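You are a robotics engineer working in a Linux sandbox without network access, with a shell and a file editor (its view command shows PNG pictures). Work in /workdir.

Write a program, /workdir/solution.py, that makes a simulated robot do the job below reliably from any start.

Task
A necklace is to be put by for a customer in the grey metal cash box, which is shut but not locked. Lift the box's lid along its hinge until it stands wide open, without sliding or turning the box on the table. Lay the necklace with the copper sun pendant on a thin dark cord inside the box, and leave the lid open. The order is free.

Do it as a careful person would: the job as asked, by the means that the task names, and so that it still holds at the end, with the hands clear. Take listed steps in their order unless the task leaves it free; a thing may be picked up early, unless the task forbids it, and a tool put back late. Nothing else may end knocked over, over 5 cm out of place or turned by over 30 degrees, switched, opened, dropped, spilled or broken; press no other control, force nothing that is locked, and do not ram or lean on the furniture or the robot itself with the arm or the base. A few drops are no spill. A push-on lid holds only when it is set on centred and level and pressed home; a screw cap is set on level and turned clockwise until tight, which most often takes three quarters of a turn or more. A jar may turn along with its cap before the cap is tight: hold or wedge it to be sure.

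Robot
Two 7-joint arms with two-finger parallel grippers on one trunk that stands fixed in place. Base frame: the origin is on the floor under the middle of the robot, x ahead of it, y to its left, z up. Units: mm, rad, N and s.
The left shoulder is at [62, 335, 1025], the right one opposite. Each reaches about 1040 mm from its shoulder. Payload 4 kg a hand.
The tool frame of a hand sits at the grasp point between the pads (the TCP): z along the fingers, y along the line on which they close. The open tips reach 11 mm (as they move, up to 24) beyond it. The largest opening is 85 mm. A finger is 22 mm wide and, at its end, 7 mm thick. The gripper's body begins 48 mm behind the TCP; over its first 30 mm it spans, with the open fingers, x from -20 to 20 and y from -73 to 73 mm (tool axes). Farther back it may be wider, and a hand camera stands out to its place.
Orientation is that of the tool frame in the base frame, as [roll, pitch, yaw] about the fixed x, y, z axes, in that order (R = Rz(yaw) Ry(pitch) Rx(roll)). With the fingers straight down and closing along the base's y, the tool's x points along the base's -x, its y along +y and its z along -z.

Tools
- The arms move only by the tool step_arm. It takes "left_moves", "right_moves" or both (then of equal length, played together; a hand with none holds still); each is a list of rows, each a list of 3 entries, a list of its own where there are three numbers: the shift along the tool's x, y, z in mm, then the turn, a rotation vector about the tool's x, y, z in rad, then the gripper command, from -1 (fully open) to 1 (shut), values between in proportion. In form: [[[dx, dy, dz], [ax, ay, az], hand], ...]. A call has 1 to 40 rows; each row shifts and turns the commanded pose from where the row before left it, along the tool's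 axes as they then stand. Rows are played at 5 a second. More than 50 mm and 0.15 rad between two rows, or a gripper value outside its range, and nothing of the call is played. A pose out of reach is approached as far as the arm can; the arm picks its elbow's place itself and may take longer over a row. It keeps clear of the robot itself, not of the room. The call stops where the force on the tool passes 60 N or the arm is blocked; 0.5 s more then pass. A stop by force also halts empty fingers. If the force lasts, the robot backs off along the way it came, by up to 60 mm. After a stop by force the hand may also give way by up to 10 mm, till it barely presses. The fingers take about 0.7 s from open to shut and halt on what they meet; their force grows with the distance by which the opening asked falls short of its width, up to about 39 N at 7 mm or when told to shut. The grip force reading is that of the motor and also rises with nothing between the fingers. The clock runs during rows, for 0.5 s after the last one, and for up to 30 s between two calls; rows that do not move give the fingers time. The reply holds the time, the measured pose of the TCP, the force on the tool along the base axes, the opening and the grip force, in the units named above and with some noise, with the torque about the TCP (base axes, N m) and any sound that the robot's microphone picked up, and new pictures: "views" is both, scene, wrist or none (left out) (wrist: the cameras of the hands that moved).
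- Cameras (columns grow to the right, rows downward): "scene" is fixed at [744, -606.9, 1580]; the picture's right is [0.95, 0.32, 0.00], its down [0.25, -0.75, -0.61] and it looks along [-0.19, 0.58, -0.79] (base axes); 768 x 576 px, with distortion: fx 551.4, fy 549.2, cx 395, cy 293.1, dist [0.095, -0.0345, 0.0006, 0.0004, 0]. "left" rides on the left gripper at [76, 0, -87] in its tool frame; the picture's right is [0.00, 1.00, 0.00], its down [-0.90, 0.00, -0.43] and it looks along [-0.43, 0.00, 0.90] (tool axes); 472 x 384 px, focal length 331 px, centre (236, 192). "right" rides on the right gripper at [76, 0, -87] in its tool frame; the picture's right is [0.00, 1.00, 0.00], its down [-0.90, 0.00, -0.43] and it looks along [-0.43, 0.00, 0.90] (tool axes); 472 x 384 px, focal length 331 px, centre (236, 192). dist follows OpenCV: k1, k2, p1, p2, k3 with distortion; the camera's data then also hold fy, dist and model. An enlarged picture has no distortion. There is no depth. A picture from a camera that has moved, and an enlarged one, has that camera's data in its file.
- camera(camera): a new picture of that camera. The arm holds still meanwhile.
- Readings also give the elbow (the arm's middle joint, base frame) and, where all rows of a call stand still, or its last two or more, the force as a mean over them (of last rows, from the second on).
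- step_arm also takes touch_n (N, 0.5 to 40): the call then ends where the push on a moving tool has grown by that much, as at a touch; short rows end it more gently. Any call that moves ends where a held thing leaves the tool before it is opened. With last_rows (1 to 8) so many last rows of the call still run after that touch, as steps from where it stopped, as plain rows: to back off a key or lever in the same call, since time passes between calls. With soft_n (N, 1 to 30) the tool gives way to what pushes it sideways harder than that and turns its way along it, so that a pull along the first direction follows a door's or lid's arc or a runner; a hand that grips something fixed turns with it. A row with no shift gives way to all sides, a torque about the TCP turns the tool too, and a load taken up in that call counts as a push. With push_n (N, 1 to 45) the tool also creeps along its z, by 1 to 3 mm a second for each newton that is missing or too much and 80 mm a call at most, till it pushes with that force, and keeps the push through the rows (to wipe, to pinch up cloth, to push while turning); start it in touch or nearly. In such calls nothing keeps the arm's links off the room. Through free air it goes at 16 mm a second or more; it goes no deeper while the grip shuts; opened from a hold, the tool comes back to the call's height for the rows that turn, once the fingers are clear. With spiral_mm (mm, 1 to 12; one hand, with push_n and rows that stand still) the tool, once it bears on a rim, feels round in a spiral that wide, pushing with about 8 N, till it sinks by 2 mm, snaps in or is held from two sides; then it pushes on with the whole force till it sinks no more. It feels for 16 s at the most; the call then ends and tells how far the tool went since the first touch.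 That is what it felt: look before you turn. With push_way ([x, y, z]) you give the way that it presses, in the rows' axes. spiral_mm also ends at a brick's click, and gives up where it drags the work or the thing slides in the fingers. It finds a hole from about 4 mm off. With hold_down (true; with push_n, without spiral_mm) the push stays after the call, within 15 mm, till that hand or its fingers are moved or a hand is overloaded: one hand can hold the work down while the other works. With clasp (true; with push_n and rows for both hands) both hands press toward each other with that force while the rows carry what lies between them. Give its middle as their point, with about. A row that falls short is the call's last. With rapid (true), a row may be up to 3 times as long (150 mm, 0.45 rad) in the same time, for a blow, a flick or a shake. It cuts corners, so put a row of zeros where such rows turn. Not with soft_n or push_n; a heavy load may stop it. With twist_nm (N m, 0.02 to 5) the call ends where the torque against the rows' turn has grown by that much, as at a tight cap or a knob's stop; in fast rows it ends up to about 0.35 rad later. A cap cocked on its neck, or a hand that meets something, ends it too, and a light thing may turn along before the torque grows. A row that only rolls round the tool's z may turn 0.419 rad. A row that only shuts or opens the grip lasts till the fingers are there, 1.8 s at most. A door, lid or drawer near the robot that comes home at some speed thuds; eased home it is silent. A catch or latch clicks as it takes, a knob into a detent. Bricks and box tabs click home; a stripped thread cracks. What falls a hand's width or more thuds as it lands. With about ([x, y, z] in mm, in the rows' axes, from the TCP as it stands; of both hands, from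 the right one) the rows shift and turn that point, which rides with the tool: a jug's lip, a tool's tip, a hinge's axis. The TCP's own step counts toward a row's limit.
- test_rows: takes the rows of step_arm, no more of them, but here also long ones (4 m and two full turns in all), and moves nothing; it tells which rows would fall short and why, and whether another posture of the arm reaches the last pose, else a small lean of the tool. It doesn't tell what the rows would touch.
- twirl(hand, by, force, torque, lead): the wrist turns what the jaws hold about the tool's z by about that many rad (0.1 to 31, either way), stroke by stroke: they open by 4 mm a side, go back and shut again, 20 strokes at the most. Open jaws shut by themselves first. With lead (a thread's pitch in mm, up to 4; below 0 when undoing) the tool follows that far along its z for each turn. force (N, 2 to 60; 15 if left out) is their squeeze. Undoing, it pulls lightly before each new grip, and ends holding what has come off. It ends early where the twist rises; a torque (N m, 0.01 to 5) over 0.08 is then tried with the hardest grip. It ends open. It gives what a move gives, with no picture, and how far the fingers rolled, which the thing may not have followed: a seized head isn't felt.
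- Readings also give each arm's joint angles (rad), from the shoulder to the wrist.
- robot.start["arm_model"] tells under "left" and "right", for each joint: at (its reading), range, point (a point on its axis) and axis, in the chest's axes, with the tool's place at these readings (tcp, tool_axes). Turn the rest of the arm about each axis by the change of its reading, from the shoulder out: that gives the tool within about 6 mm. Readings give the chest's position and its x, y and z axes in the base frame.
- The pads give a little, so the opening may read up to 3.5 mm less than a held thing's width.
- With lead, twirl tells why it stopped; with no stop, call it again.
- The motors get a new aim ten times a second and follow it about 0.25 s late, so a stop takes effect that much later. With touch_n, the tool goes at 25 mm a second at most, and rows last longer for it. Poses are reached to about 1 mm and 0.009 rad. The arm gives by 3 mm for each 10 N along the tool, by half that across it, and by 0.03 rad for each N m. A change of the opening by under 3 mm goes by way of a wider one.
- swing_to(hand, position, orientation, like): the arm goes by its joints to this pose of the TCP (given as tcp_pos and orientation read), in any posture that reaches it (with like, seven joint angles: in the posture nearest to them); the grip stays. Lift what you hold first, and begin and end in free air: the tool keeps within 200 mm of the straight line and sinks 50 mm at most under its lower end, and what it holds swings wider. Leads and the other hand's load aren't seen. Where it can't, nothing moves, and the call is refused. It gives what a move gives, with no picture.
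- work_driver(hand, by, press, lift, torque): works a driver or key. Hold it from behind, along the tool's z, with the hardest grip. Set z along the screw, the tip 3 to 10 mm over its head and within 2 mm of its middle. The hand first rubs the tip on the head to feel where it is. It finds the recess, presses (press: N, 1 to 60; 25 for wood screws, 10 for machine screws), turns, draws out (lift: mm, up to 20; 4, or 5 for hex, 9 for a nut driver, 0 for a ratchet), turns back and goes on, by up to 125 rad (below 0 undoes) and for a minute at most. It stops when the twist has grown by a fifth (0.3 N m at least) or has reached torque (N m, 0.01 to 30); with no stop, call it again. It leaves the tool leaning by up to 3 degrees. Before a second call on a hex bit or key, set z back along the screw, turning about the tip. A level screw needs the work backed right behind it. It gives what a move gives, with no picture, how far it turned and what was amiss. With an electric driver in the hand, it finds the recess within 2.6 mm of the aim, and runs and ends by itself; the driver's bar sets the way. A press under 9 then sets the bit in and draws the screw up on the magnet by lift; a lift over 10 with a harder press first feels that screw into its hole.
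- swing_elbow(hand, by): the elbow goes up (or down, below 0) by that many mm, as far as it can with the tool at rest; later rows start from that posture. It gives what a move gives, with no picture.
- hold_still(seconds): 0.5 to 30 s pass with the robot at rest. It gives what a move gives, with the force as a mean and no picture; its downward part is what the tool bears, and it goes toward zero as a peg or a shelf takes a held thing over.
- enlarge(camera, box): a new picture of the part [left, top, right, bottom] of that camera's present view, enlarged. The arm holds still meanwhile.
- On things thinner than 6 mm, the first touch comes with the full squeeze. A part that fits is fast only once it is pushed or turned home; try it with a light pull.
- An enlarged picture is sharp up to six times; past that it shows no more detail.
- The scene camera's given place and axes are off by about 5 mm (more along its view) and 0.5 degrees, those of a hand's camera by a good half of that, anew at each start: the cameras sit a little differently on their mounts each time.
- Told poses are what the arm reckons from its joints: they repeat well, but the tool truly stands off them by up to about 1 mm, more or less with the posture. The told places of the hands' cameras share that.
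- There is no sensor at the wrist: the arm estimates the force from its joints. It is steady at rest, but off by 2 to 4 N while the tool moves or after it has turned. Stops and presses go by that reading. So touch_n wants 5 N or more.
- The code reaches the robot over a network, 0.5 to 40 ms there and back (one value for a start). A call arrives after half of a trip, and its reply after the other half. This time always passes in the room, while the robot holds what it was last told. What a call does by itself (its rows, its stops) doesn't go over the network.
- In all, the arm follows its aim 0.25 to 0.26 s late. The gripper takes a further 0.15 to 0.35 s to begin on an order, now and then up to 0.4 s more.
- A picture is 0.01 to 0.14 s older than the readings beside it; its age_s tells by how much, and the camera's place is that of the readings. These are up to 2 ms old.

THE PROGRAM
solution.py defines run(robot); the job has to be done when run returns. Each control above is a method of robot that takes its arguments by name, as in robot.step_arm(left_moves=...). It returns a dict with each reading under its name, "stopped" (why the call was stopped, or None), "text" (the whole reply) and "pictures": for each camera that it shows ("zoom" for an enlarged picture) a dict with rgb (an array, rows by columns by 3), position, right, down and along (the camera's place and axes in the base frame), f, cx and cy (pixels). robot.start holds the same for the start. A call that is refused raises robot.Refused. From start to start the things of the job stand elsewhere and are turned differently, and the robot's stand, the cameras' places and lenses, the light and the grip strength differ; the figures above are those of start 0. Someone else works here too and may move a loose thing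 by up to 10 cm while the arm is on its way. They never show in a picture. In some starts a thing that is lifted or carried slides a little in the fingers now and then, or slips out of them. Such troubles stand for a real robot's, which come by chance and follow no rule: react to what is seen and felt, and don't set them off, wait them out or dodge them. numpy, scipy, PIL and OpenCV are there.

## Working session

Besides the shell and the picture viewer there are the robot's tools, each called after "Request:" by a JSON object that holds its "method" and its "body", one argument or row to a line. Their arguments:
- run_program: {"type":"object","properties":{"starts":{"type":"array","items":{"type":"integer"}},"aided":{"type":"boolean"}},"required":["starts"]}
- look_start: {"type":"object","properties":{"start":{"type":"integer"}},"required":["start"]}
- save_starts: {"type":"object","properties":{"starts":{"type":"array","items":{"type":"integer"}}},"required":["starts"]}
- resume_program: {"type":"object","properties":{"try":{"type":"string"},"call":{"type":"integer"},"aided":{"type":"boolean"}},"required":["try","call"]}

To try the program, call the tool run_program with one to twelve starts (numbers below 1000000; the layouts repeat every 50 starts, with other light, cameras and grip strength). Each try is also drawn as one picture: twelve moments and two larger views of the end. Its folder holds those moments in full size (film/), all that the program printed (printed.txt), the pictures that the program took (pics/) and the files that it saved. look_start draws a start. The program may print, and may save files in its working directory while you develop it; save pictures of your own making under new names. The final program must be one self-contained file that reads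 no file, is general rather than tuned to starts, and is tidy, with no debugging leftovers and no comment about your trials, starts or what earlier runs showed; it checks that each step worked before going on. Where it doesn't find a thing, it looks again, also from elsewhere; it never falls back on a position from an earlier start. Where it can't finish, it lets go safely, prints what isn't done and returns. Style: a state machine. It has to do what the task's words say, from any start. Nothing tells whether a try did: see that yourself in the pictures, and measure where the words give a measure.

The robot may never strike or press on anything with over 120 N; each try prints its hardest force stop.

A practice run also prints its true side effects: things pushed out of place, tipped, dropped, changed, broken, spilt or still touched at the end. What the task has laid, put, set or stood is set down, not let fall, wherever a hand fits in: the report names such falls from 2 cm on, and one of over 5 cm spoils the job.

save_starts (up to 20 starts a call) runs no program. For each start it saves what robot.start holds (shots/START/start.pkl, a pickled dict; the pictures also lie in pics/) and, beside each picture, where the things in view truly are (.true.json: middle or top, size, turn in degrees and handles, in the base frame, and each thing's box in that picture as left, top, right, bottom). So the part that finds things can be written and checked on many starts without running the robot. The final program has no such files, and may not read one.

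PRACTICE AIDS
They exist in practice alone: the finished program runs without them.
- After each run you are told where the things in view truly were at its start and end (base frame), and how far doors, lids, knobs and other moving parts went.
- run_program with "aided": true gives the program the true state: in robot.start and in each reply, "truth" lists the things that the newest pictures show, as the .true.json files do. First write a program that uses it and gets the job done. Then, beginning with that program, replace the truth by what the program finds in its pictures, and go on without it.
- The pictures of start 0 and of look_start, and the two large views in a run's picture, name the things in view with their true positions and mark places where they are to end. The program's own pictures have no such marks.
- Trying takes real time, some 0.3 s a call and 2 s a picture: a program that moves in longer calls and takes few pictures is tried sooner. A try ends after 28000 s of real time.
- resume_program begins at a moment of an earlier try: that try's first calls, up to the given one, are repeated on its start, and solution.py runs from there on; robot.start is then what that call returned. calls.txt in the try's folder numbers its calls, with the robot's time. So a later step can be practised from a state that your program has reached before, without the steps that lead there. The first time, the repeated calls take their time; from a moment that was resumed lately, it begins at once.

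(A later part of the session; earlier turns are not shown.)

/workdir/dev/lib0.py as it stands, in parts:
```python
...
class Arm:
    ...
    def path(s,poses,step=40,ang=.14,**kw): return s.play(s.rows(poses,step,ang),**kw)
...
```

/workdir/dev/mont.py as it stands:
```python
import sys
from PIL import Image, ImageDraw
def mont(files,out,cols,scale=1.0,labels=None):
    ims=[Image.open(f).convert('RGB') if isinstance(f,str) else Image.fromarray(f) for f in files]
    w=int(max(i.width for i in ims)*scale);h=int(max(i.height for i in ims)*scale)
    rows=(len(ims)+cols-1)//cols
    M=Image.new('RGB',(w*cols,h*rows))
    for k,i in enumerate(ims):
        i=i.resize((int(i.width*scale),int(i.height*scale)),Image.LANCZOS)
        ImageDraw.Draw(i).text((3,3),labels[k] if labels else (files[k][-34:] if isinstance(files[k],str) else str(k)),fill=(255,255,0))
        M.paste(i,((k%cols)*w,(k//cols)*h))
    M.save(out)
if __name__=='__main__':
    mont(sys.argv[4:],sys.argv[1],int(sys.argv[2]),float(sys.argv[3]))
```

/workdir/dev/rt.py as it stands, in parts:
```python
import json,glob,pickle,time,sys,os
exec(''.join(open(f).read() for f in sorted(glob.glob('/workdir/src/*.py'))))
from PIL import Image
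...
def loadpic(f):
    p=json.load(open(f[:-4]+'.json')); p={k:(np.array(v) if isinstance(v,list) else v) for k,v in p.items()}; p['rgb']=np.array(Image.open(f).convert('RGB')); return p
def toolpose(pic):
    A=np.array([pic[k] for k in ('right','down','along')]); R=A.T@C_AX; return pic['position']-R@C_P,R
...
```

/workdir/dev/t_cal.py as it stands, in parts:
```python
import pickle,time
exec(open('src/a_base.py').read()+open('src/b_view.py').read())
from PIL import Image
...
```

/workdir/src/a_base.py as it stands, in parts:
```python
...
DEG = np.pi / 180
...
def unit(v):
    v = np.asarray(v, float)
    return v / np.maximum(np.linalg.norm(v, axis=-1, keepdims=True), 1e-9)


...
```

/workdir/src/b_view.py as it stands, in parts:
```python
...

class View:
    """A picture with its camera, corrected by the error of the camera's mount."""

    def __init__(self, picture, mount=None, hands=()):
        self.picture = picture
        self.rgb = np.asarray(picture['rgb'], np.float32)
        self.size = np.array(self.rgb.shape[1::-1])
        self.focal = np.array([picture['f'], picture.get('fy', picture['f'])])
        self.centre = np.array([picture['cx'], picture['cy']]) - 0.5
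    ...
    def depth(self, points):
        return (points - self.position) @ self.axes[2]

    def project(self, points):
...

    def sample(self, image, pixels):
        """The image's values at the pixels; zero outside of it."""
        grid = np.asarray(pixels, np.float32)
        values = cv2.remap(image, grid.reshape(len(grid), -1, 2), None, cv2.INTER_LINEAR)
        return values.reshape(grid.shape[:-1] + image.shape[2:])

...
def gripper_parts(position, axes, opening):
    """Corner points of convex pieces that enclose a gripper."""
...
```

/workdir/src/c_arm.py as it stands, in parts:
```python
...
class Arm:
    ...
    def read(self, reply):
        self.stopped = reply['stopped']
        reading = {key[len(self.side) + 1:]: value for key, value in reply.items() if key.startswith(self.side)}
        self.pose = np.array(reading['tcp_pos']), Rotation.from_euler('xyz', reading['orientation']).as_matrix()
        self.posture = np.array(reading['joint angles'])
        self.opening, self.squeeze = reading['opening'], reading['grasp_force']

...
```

Request:
{"method": "run_program", "body": {
  "starts": [1,3,22],
  "aided": true
}}

```text
start 1: the program ran to its end; ended at 44 s after 34 calls; force stops 0; side effects: none; picture: runs/031_start1/film.png
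truly, at the start (base frame, mm): lid of the cash box middle [633.0, -314.0, 828.0], turned to -0.0 degrees (shut 0.0, open 100.0); copper sun necklace middle [691.0, 234.0, 753.0], turned -90.0 degrees; cash box middle [630.0, -315.0, 777.0], turned -74.0 degrees; turquoise shell pendant middle [580.0, 32.0, 757.0], turned -90.0 degrees; drop charm middle [577.0, 63.0, 756.0], turned -90.0 degrees; green stone pendant middle [581.0, 85.0, 759.0], turned -90.0 degrees; malachite sun pendant middle [585.0, -22.0, 758.0], turned -90.0 degrees; dolphin charm middle [586.0, 53.0, 756.0], turned -90.0 degrees; malachite stone charm middle [595.0, 17.0, 757.0], turned -90.0 degrees; shell charm middle [602.0, 48.0, 756.0], turned -90.0 degrees; lapis sun pendant middle [585.0, -77.0, 758.0], turned -90.0 degrees; linen liner middle [602.0, 50.0, 753.0], turned -90.0 degrees; cash box key middle [567.0, -341.0, 785.0], turned to 90.0 degrees (shut 0.0, open 90.0); seahorse charm middle [609.0, 58.0, 758.0], turned -90.0 degrees; linen liner middle [602.0, -52.0, 754.0], turned -90.0 degrees; copper sun charm middle [616.0, 35.0, 758.0], turned -90.0 degrees
truly, at the end (base frame, mm): lid of the cash box middle [742.0, -283.0, 878.0], turned to 100.0 degrees (shut 0.0, open 100.0); copper sun necklace middle [691.0, 234.0, 753.0], turned -90.0 degrees; open cash box top [635.0, -314.0, 753.0], turned -74.0 degrees; cash box middle [630.0, -315.0, 777.0], turned -74.0 degrees; wire heart earring middle [634.0, 268.0, 753.0], turned -90.0 degrees; beaded ring earring middle [584.0, 278.0, 752.0], turned -90.0 degrees; beaded ring earring middle [583.0, 305.0, 752.0], turned -90.0 degrees; wire heart earring middle [633.0, 303.0, 752.0], turned -90.0 degrees; rose quartz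 earring middle [643.0, 355.0, 754.0], turned -90.0 degrees; fluted hoop earring middle [586.0, 360.0, 751.0], turned -90.0 degrees; oval hoop earring middle [688.0, 278.0, 752.0], turned -90.0 degrees; large hoop earring middle [690.0, 313.0, 751.0], turned -90.0 degrees; oval hoop earring middle [691.0, 259.0, 752.0], turned -90.0 degrees; large hoop earring middle [692.0, 337.0, 751.0], turned -90.0 degrees; fluted hoop earring middle [588.0, 391.0, 751.0], turned -90.0 degrees; oblong hoop earring middle [723.0, 279.0, 751.0], turned -90.0 degrees
truly, parts that move: lid of the cash box turns from 0 (shut) to 100 (open) degrees: -0 at the start, -0 to 100 on the way, 100 at the end; cash box key turns from 0 (shut) to 90 (open) degrees: 90 at the start, 90 to 90 on the way, 90 at the end
over [-0.6 -1.2  1.6  0.2] 0.93 1.19
lip 1.7
close [1.8 0.3 1.5 0.2] 0.75 [-0.6 -0.8  1.2  0.1] 0.81
arc | r p[ 751.7 -304.3  974.9] e[-0.3 -0.3  0.1] w60.3 gf0.0 q[-0.8  1.3 -1.5  1.2  0.8  0.9  1.8] 
open 100 [-2.4 -1.9 -0.3 -0. ] 0.83

start 3: the program crashed; ended at 27 s after 13 calls; force stops 0; side effects: none; picture: runs/031_start3/film.png
truly, at the start (base frame, mm): lid of the cash box middle [688.0, -373.0, 828.0], turned to -0.0 degrees (shut 0.0, open 100.0); copper sun necklace middle [741.0, 284.0, 753.0], turned -90.0 degrees; cash box middle [689.0, -377.0, 777.0], turned 12.0 degrees; turquoise shell pendant middle [630.0, 82.0, 757.0], turned -90.0 degrees; drop charm middle [627.0, 113.0, 756.0], turned -90.0 degrees; green stone pendant middle [631.0, 135.0, 759.0], turned -90.0 degrees; dolphin charm middle [636.0, 103.0, 756.0], turned -90.0 degrees; malachite sun pendant middle [635.0, 28.0, 758.0], turned -90.0 degrees; shell charm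 middle [652.0, 98.0, 756.0], turned -90.0 degrees; linen liner middle [652.0, 100.0, 753.0], turned -90.0 degrees; seahorse charm middle [659.0, 108.0, 758.0], turned -90.0 degrees; lapis sun pendant middle [635.0, -27.0, 758.0], turned -90.0 degrees; copper sun charm middle [666.0, 85.0, 758.0], turned -90.0 degrees; linen liner middle [652.0, -2.0, 754.0], turned -90.0 degrees; fish bead middle [676.0, 62.0, 757.0], turned -90.0 degrees; lapis pendant middle [672.0, 132.0, 758.0], turned -90.0 degrees
truly, at the end (base frame, mm): lid of the cash box middle [665.0, -261.0, 878.0], turned to 100.0 degrees (shut 0.0, open 100.0); copper sun necklace middle [741.0, 284.0, 753.0], turned -90.0 degrees; open cash box top [687.0, -370.0, 753.0], turned 11.0 degrees; cash box middle [688.0, -374.0, 777.0], turned 11.0 degrees; lapis sun pendant middle [635.0, -27.0, 758.0], turned -90.0 degrees; linen liner middle [652.0, -2.0, 754.0], turned -90.0 degrees; garnet sun pendant middle [675.0, 0.0, 758.0], turned -90.0 degrees; malachite sun pendant middle [635.0, 28.0, 758.0], turned -90.0 degrees; linen liner middle [761.0, -2.0, 754.0], turned -90.0 degrees; amethyst sun pendant middle [779.0, 0.0, 758.0], turned -90.0 degrees; rose quartz sun pendant middle [739.0, 29.0, 758.0], turned -90.0 degrees; cash box key middle [708.0, -439.0, 785.0], turned to 90.0 degrees (shut 0.0, open 90.0); fish bead middle [676.0, 62.0, 757.0], turned -90.0 degrees; jewellery brush middle [890.0, -290.0, 767.0], turned -90.0 degrees; turquoise shell pendant middle [630.0, 82.0, 757.0], turned -90.0 degrees; enamel charm middle [691.0, 78.0, 756.0], turned -90.0 degrees
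truly, parts that move: lid of the cash box turns from 0 (shut) to 100 (open) degrees: -0 at the start, -0 to 100 on the way, 100 at the end; cash box key turns from 0 (shut) to 90 (open) degrees: 90 at the start, 90 to 90 on the way, 90 at the end
over [-1.7 -0.8  0.3 -0.2] 0.93 1.59
handle 0.25
close [-1.6 -1.   1.  -0.2] 0.86 [-1.7 -0.9  0.9 -0.2] 0.95
grip | r p[ 684.5 -375.9  862.2] e[ 0.7 -1.  -0.2] w8.1 gf21.7 q[-0.2  0.8  0.1  1.3 -0.5  0.9  0.7] 
arc | r p[ 655.2 -231.7  879.4] e[0. 0. 0.] w8.1 gf21.8 q[ 0.6  1.2 -0.2  1.3  1.4  1.7 -1. ] 
Traceback (most recent call last):
  File "solution.py", line 733, in run
    R.move(poses[-1:],step=15)
    ~~~~~~^^^^^^^^^^^^^^^^^^^^
  File "solution.py", line 322, in move
    raise Failed(f'the {self.side} arm stopped: {self.stopped or "out of reach"}')
<run_path>.Failed: the right arm stopped: out of reach

start 22: the program ran to its end; ended at 47 s after 30 calls; force stops 0; side effects: none; picture: runs/031_start22/film.png
truly, at the start (base frame, mm): lid of the cash box middle [689.0, -320.0, 828.0], turned to -0.0 degrees (shut 0.0, open 100.0); copper sun necklace middle [741.0, 284.0, 753.0], turned -90.0 degrees; cash box middle [688.0, -317.0, 777.0], turned -167.0 degrees; cash box key middle [666.0, -253.0, 785.0], turned to 90.0 degrees (shut 0.0, open 90.0); turquoise shell pendant middle [630.0, 82.0, 757.0], turned -90.0 degrees; drop charm middle [627.0, 113.0, 756.0], turned -90.0 degrees; green stone pendant middle [631.0, 135.0, 759.0], turned -90.0 degrees; dolphin charm middle [636.0, 103.0, 756.0], turned -90.0 degrees; malachite sun pendant middle [635.0, 28.0, 758.0], turned -90.0 degrees; shell charm middle [652.0, 98.0, 756.0], turned -90.0 degrees; linen liner middle [652.0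, 100.0, 753.0], turned -90.0 degrees; seahorse charm middle [659.0, 108.0, 758.0], turned -90.0 degrees; lapis sun pendant middle [635.0, -27.0, 758.0], turned -90.0 degrees; copper sun charm middle [666.0, 85.0, 758.0], turned -90.0 degrees; linen liner middle [652.0, -2.0, 754.0], turned -90.0 degrees; lapis pendant middle [672.0, 132.0, 758.0], turned -90.0 degrees
truly, at the end (base frame, mm): lid of the cash box middle [714.0, -439.0, 878.0], turned to 100.0 degrees (shut 0.0, open 100.0); copper sun necklace middle [741.0, 284.0, 753.0], turned -90.0 degrees; open cash box top [689.0, -330.0, 753.0], turned -167.0 degrees; cash box middle [688.0, -326.0, 777.0], turned -167.0 degrees; beaded ring earring middle [634.0, 328.0, 752.0], turned -90.0 degrees; wire heart earring middle [684.0, 318.0, 753.0], turned -90.0 degrees; beaded ring earring middle [633.0, 355.0, 752.0], turned -90.0 degrees; wire heart earring middle [683.0, 353.0, 752.0], turned -90.0 degrees; rose quartz earring middle [693.0, 405.0, 754.0], turned -90.0 degrees; fluted hoop earring middle [636.0, 410.0, 751.0], turned -90.0 degrees; oval hoop earring middle [738.0, 328.0, 752.0], turned -90.0 degrees; large hoop earring middle [741.0, 363.0, 751.0], turned -90.0 degrees; oval hoop earring middle [741.0, 309.0, 752.0], turned -90.0 degrees; large hoop earring middle [742.0, 387.0, 751.0], turned -90.0 degrees; fluted hoop earring middle [638.0, 441.0, 751.0], turned -90.0 degrees; oblong hoop earring middle [773.0, 329.0, 751.0], turned -90.0 degrees
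truly, parts that move: lid of the cash box turns from 0 (shut) to 100 (open) degrees: -0 at the start, -0 to 100 on the way, 100 at the end; cash box key turns from 0 (shut) to 90 (open) degrees: 90 at the start, 90 to 90 on the way, 90 at the end
over [-1.5  1.3  0.3  0.1] 0.92 1.1
handle 0.75
close [-1.2  1.9 -0.8 -0.1] 0.79 [-1.4  1.5 -0.7  0.1] 0.91
grip | r p[ 677.7 -320.9  859.1] e[0. 0. 0.] w8.1 gf38.9 q[ 0.2  0.7  0.2  2.1  0.2 -0.4  0.1] 
arc | r p[ 709.5 -465.1  880.4] e[0. 0. 0.] w8.1 gf38.8 q[-1.1  1.8 -1.6  1.1  0.3  1.1  0.1] 
open 6 [-5.9 15.5 -0.7  0.5] 0.55
```

```bash
cd /workdir && ls runs/031_start22/pics/*.png runs/031_start1/pics/*.png | tr '\n' ' '; python3 dev/mont.py /tmp/m.png 3 1 $(ls runs/031_start22/pics/*right.png | tail -3) $(ls runs/031_start22/pics/*left.png | tail -3)
```

```text
runs/031_start1/pics/000_left.png runs/031_start1/pics/000_right.png runs/031_start1/pics/000_scene.png runs/031_start1/pics/001_left.png runs/031_start1/pics/002_right.png runs/031_start1/pics/007_right.png runs/031_start1/pics/012_right.png runs/031_start1/pics/014_right.png runs/031_start1/pics/017_right.png runs/031_start1/pics/026_right.png runs/031_start1/pics/031_left.png runs/031_start1/pics/035_left.png runs/031_start1/pics/041_left.png runs/031_start22/pics/000_left.png runs/031_start22/pics/000_right.png runs/031_start22/pics/000_scene.png runs/031_start22/pics/001_left.png runs/031_start22/pics/002_right.png runs/031_start22/pics/007_right.png runs/031_start22/pics/009_right.png runs/031_start22/pics/025_right.png runs/031_start22/pics/030_left.png runs/031_start22/pics/034_left.png runs/031_start22/pics/037_left.png 
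```

View /tmp/m.png

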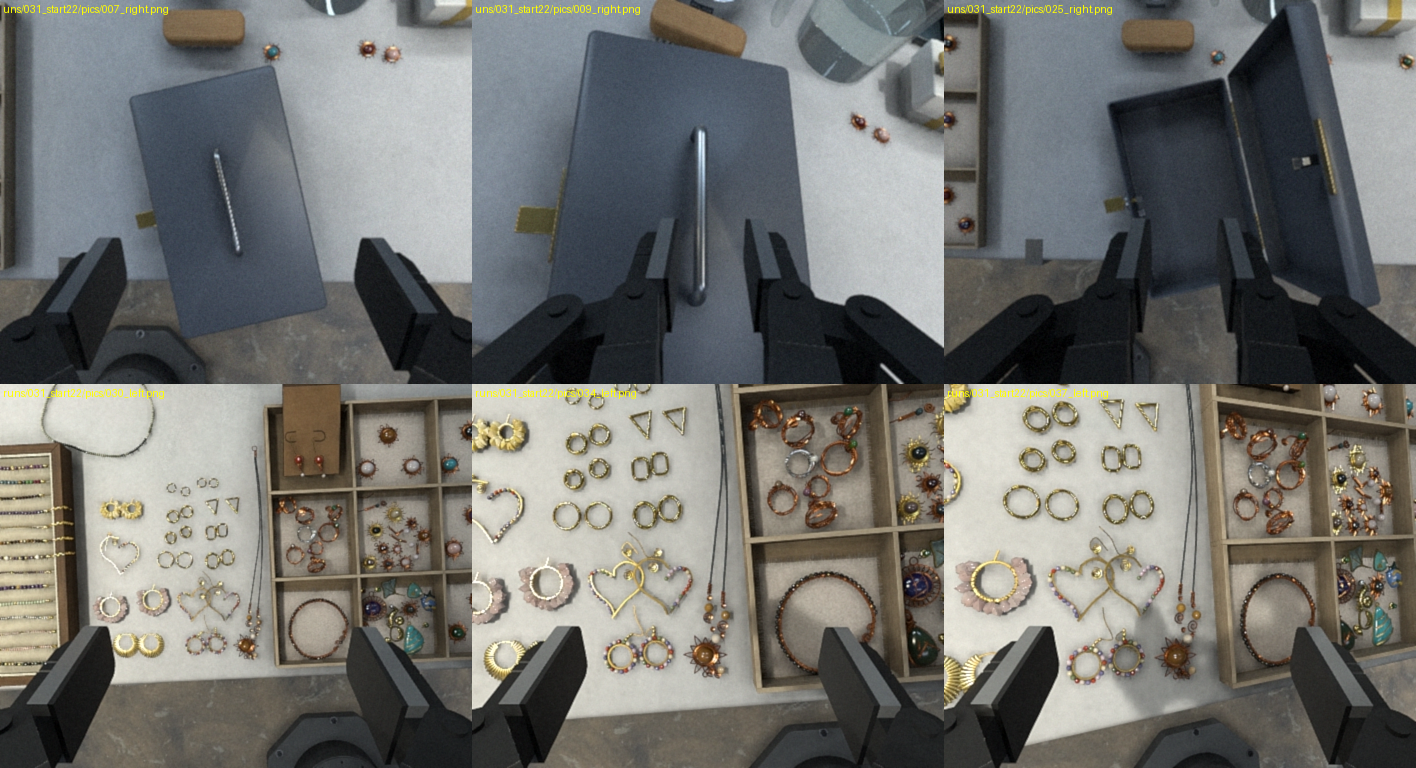

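```bash
cd /workdir && cat > src/f_necklace.py <<'E'
# ---------------------------------------------------------------- the necklace

BEADS_LENGTH = 55.0        # from the sun's middle to where the bare cord begins
CORD_STEP = 5.0
CORD_MARKS = np.arange(BEADS_LENGTH, 236.0, CORD_STEP)
STRAND_GAPS = np.interp(CORD_MARKS, (62, 103, 143, 183), (10.0, 6.5, 3.0, 1.0))


@dataclass
class Necklace:
    """The sun pendant's place, points midway between the cord's two strands, and how clearly they showed."""
    sun: np.ndarray
    cord: np.ndarray
    clarity: np.ndarray

    def at(self, length):
        """The cord's point that far from the sun, and its level direction there, toward the clasp."""
        near = np.abs(CORD_MARKS - length) <= 3 * CORD_STEP
        slope, point = np.polyfit(CORD_MARKS[near] - length, self.cord[near], 1)
        return point, unit(slope * [1, 1, 0])


class Plan:
    """A view laid out flat round a point, with colours relative to the table's."""

    CELL = 0.6

    def __init__(self, view, middle, reach):
        offsets = np.arange(-reach, reach, self.CELL)
        self.corner = middle - [reach, reach, 0]
        grid = middle + np.dstack([*np.meshgrid(offsets, offsets), np.zeros((len(offsets),) * 2)])
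        pixels = view.project(grid)
        self.free = cv2.erode(view.sample(view.free, pixels) * (view.depth(grid) > 30), np.ones((9, 9), np.uint8))
        colours = view.log[view.free > 0]
        white = np.median(colours[colours.sum(1) > np.percentile(colours.sum(1), 80)], 0)
        self.log = view.sample(view.log - white, pixels)

    def at(self, image, points):
        """The image's values at the points, given by x and y."""
        cells = ((points[..., :2] - self.corner[:2]) / self.CELL).astype(np.float32)
        values = cv2.remap(image, cells.reshape(len(cells), -1, 2), None, cv2.INTER_LINEAR)
        return values.reshape(cells.shape[:-1] + image.shape[2:])

    def blurred(self, image, width):
        return cv2.GaussianBlur(image.astype(np.float32), (0, 0), width / self.CELL)

    @cached_property
    def copper(self):
        red, green, blue = np.moveaxis(self.blurred(self.log, 1.0), 2, 0)
        return self.free * np.clip((red - green - 0.1) / 0.25, 0, 1) * np.clip((green - blue) / 0.15, 0, 1)

    @cached_property
    def ridges(self):
        """Thin dark lines without a warm tint: their strength, and that by the cosine and sine of twice their angle."""
        dy, dx = np.gradient(self.blurred(self.log.mean(2), 0.7), self.CELL)
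        (yy, xy), xx = np.gradient(dy, self.CELL), np.gradient(dx, self.CELL, axis=1)
        warmth = self.blurred(self.log[..., 0] - self.log[..., 2], 1.0)
        weight = self.free * np.clip((0.35 - warmth) / 0.25, 0, 1)
        return (np.dstack([(xx + yy) / 2, (yy - xx) / 2, -xy]) * weight[..., None]).astype(np.float32)

    def line_strength(self, points, angles):
        """From 0 to 1, how clearly a thin dark line runs through each point at its angle."""
        mean, cosine, sine = np.moveaxis(self.at(self.ridges, points), -1, 0)
        turned = cosine * np.cos(2 * angles) + sine * np.sin(2 * angles)
        return np.tanh(np.maximum(mean + turned - np.abs(mean - turned), 0) / 0.2)

    def suns(self, count=24):
        """Places of copper discs of the pendant's size, the clearest first."""
        score = self.blurred(self.copper, 5.5) - 0.6 * self.blurred(self.copper, 14)
        for _ in range(count):
            row, column = np.unravel_index(score.argmax(), score.shape)
            if score[row, column] < 0.22:
                return
            yield self.corner + self.CELL * np.array([column, row, 0]), score[row, column]
            cv2.circle(score, (int(column), int(row)), int(16 / self.CELL), 0.0, -1)

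    def trace(self, sun, beam=150):
        """The likeliest run of a two-stranded cord that starts from the sun."""
        bearings, bends = (a.ravel() for a in np.meshgrid(np.arange(0, 360, 0.75) * DEG, np.arange(-30, 31, 10) * DEG))
        angles, scores = bearings + bends, -np.abs(bends)
        paths = (sun[:2] + BEADS_LENGTH * np.column_stack([np.cos(bearings), np.sin(bearings)]))[:, None]
        clarity = np.zeros((len(paths), 0))
        turns = np.array([-24, -13, -6, -2.5, 0, 2.5, 6, 13, 24]) * DEG
        for gap in STRAND_GAPS:
            ahead = np.column_stack([np.cos(angles), np.sin(angles)])
            aside = np.outer([1.0, 0.8, 0.5, 0.0], [-gap / 2, gap / 2])[..., None, None] * (ahead[:, ::-1] * [-1, 1])
            points = paths[:, -1] + aside + np.array([-1.7, 0, 1.7])[:, None, None, None, None] * ahead
            strands = self.line_strength(points, angles).mean(0)
            seen = ((strands.min(1) + strands.mean(1)) / 2 * np.array([1, 0.97, 0.85, 1 - gap / 30])[:, None]).max(0)
            scores, clarity = scores + seen, np.column_stack([clarity, seen])
            order = np.argsort(-scores)
            cells = np.column_stack([paths[order, -1] / 0.7, angles[order] / (5 * DEG)]).round() @ [1e7, 1e3, 1]
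            keep = order[np.sort(np.unique(cells, return_index=True)[1])[:beam * max(1, 6 - clarity.shape[1])]]
            best = Necklace(sun, np.insert(paths[keep[0]], 2, sun[2], 1), clarity[keep[0]])
            parents, turn = np.repeat(keep, len(turns)), np.tile(turns, len(keep))
            angles, scores, clarity = angles[parents] + turn, scores[parents] - 4 * turn ** 2, clarity[parents]
            ends = paths[parents, -1] + CORD_STEP * np.column_stack([np.cos(angles), np.sin(angles)])
            paths = np.concatenate([paths[parents], ends[:, None]], 1)
        return best


E
cat > dev/t_neck.py <<'E'
exec(open('/workdir/dev/rt.py').read())
def loadview(f,opening=85):
    p=loadpic(f); pos,R=toolpose(p)
    return View(p,None,[gripper_parts(pos,R,opening)])
if __name__=='__main__':
  ims=[]
  for f in sys.argv[1:]:
    v=loadview(f); d=v.axes[2]; mid=v.position+d*(751.5-v.position[2])/d[2]
    t0=time.time(); P=Plan(v,mid,330); im=v.rgb.astype(np.uint8).copy(); out=[]
    for sun,sc in P.suns():
        n=P.trace(sun); out.append((n.clarity.mean(),n.clarity[:12].mean(),sc,n))
        cv2.circle(im,tuple(v.project(sun).round().astype(int).tolist()),3,(0,255,255),1)
    out.sort(key=lambda o:-o[0])
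    for p in v.project(out[0][3].cord): cv2.circle(im,tuple(p.round().astype(int).tolist()),1,(255,0,0),-1)
    print(f[-26:],len(out),[(round(a,2),round(b,2),round(float(c),2),n.sun[:2].round().tolist()) for a,b,c,n in out[:4]],out[0][3].at(75),round(time.time()-t0,1))
    ims.append(im)
  sys.path.insert(0,'/workdir/dev'); from mont import mont; mont(ims,'/tmp/m.png',3,1)
E
python3 dev/t_neck.py $(ls runs/031_start22/pics/*left.png | tail -3) $(ls runs/031_start1/pics/*left.png | tail -3) | sed 's/np.float64//g'
```

```text
Traceback (most recent call last):
  File "/workdir/dev/t_neck.py", line 11, in <module>
    n=P.trace(sun); out.append((n.clarity.mean(),n.clarity[:12].mean(),sc,n))
  File "<string>", line 671, in trace
  File "<string>", line 646, in line_strength
  File "<string>", line 624, in at
cv2.error: OpenCV(4.12.0) /io/opencv/modules/imgproc/src/imgwarp.cpp:1713: error: (-215:Assertion failed) dst.cols < SHRT_MAX && dst.rows < SHRT_MAX && src.cols < SHRT_MAX && src.rows < SHRT_MAX in function 'remap'
```

```bash
cd /workdir && python3 - <<'E'
import re,glob
s=open('src/b_view.py').read()
a=s.index('    def sample('); b=s.index('    @cached_property\n    def free')
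s=s[:a]+s[b:]
s=s.replace('''class View:''','''def sample(image, pixels):
    """The image's values at the pixels; zero outside of it."""
    flat = np.asarray(pixels, np.float32).reshape(-1, 2)
    rows = np.pad(flat, ((0, 512 - len(flat) % 512), (0, 0))).reshape(-1, 512, 2)
    values = cv2.remap(image, rows, None, cv2.INTER_LINEAR).reshape((-1,) + image.shape[2:])
    return values[:len(flat)].reshape(np.shape(pixels)[:-1] + image.shape[2:])


class View:''')
open('src/b_view.py','w').write(s)
s=open('src/f_necklace.py').read()
a=s.index('        cells = ((points'); b=s.index('\n    def blurred')
s=s[:a]+'        return sample(image, (points[..., :2] - self.corner[:2]) / self.CELL)\n'+s[b:]
open('src/f_necklace.py','w').write(s)
for f in glob.glob('src/*.py')+['dev/rt.py']:
    s=open(f).read(); s=re.sub(r'\b(self|view|first|v)\.sample\(','sample(',s); open(f,'w').write(s)
E
python3 dev/t_neck.py $(ls runs/031_start22/pics/*left.png | tail -3) $(ls runs/031_start1/pics/*left.png | tail -3) | sed 's/np.float64//g'
```

```text
_start22/pics/030_left.png 24 [((0.61), (0.58), 0.58, [628.0, 292.0]), ((0.53), (0.39), 0.24, [926.0, 219.0]), ((0.52), (0.3), 0.29, [942.0, 218.0]), ((0.48), (0.37), 0.25, [871.0, 224.0])] (array([701.81, 276.35, 751.5 ]), array([ 0.99, -0.17,  0.  ])) 1.2
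_start22/pics/034_left.png 9 [((0.62), (0.84), 0.56, [630.0, 292.0]), ((0.41), (0.62), 0.3, [815.0, 224.0]), ((0.39), (0.61), 0.29, [800.0, 218.0]), ((0.35), (0.65), 0.42, [806.0, 238.0])] (array([703.23, 276.34, 751.5 ]), array([ 0.99, -0.17,  0.  ])) 0.5
_start22/pics/037_left.png 17 [((0.6), (0.8), 0.55, [630.0, 292.0]), ((0.38), (0.61), 0.59, [810.0, 226.0]), ((0.24), (0.15), 0.28, [803.0, 196.0]), ((0.23), (0.46), 0.23, [750.0, 223.0])] (array([703.39, 275.09, 751.5 ]), array([ 0.99, -0.16,  0.  ])) 0.9
1_start1/pics/031_left.png 24 [((0.66), (0.64), 0.58, [580.0, 240.0]), ((0.46), (0.31), 0.26, [819.0, 168.0]), ((0.46), (0.43), 0.26, [799.0, 174.0]), ((0.33), (0.29), 0.26, [772.0, 461.0])] (array([653.31, 223.55, 751.5 ]), array([ 0.99, -0.16,  0.  ])) 1.1
1_start1/pics/035_left.png 10 [((0.67), (0.88), 0.56, [579.0, 241.0]), ((0.44), (0.62), 0.31, [763.0, 173.0]), ((0.37), (0.66), 0.42, [755.0, 187.0]), ((0.35), (0.51), 0.27, [747.0, 165.0])] (array([652.01, 224.55, 751.5 ]), array([ 0.99, -0.16,  0.  ])) 0.6
1_start1/pics/041_left.png 16 [((0.62), (0.84), 0.57, [578.0, 241.0]), ((0.4), (0.64), 0.57, [758.0, 176.0]), ((0.31), (0.45), 0.22, [698.0, 175.0]), ((0.31), (0.43), 0.27, [747.0, 165.0])] (array([651.33, 225.15, 751.5 ]), array([ 0.99, -0.17,  0.  ])) 0.8
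```

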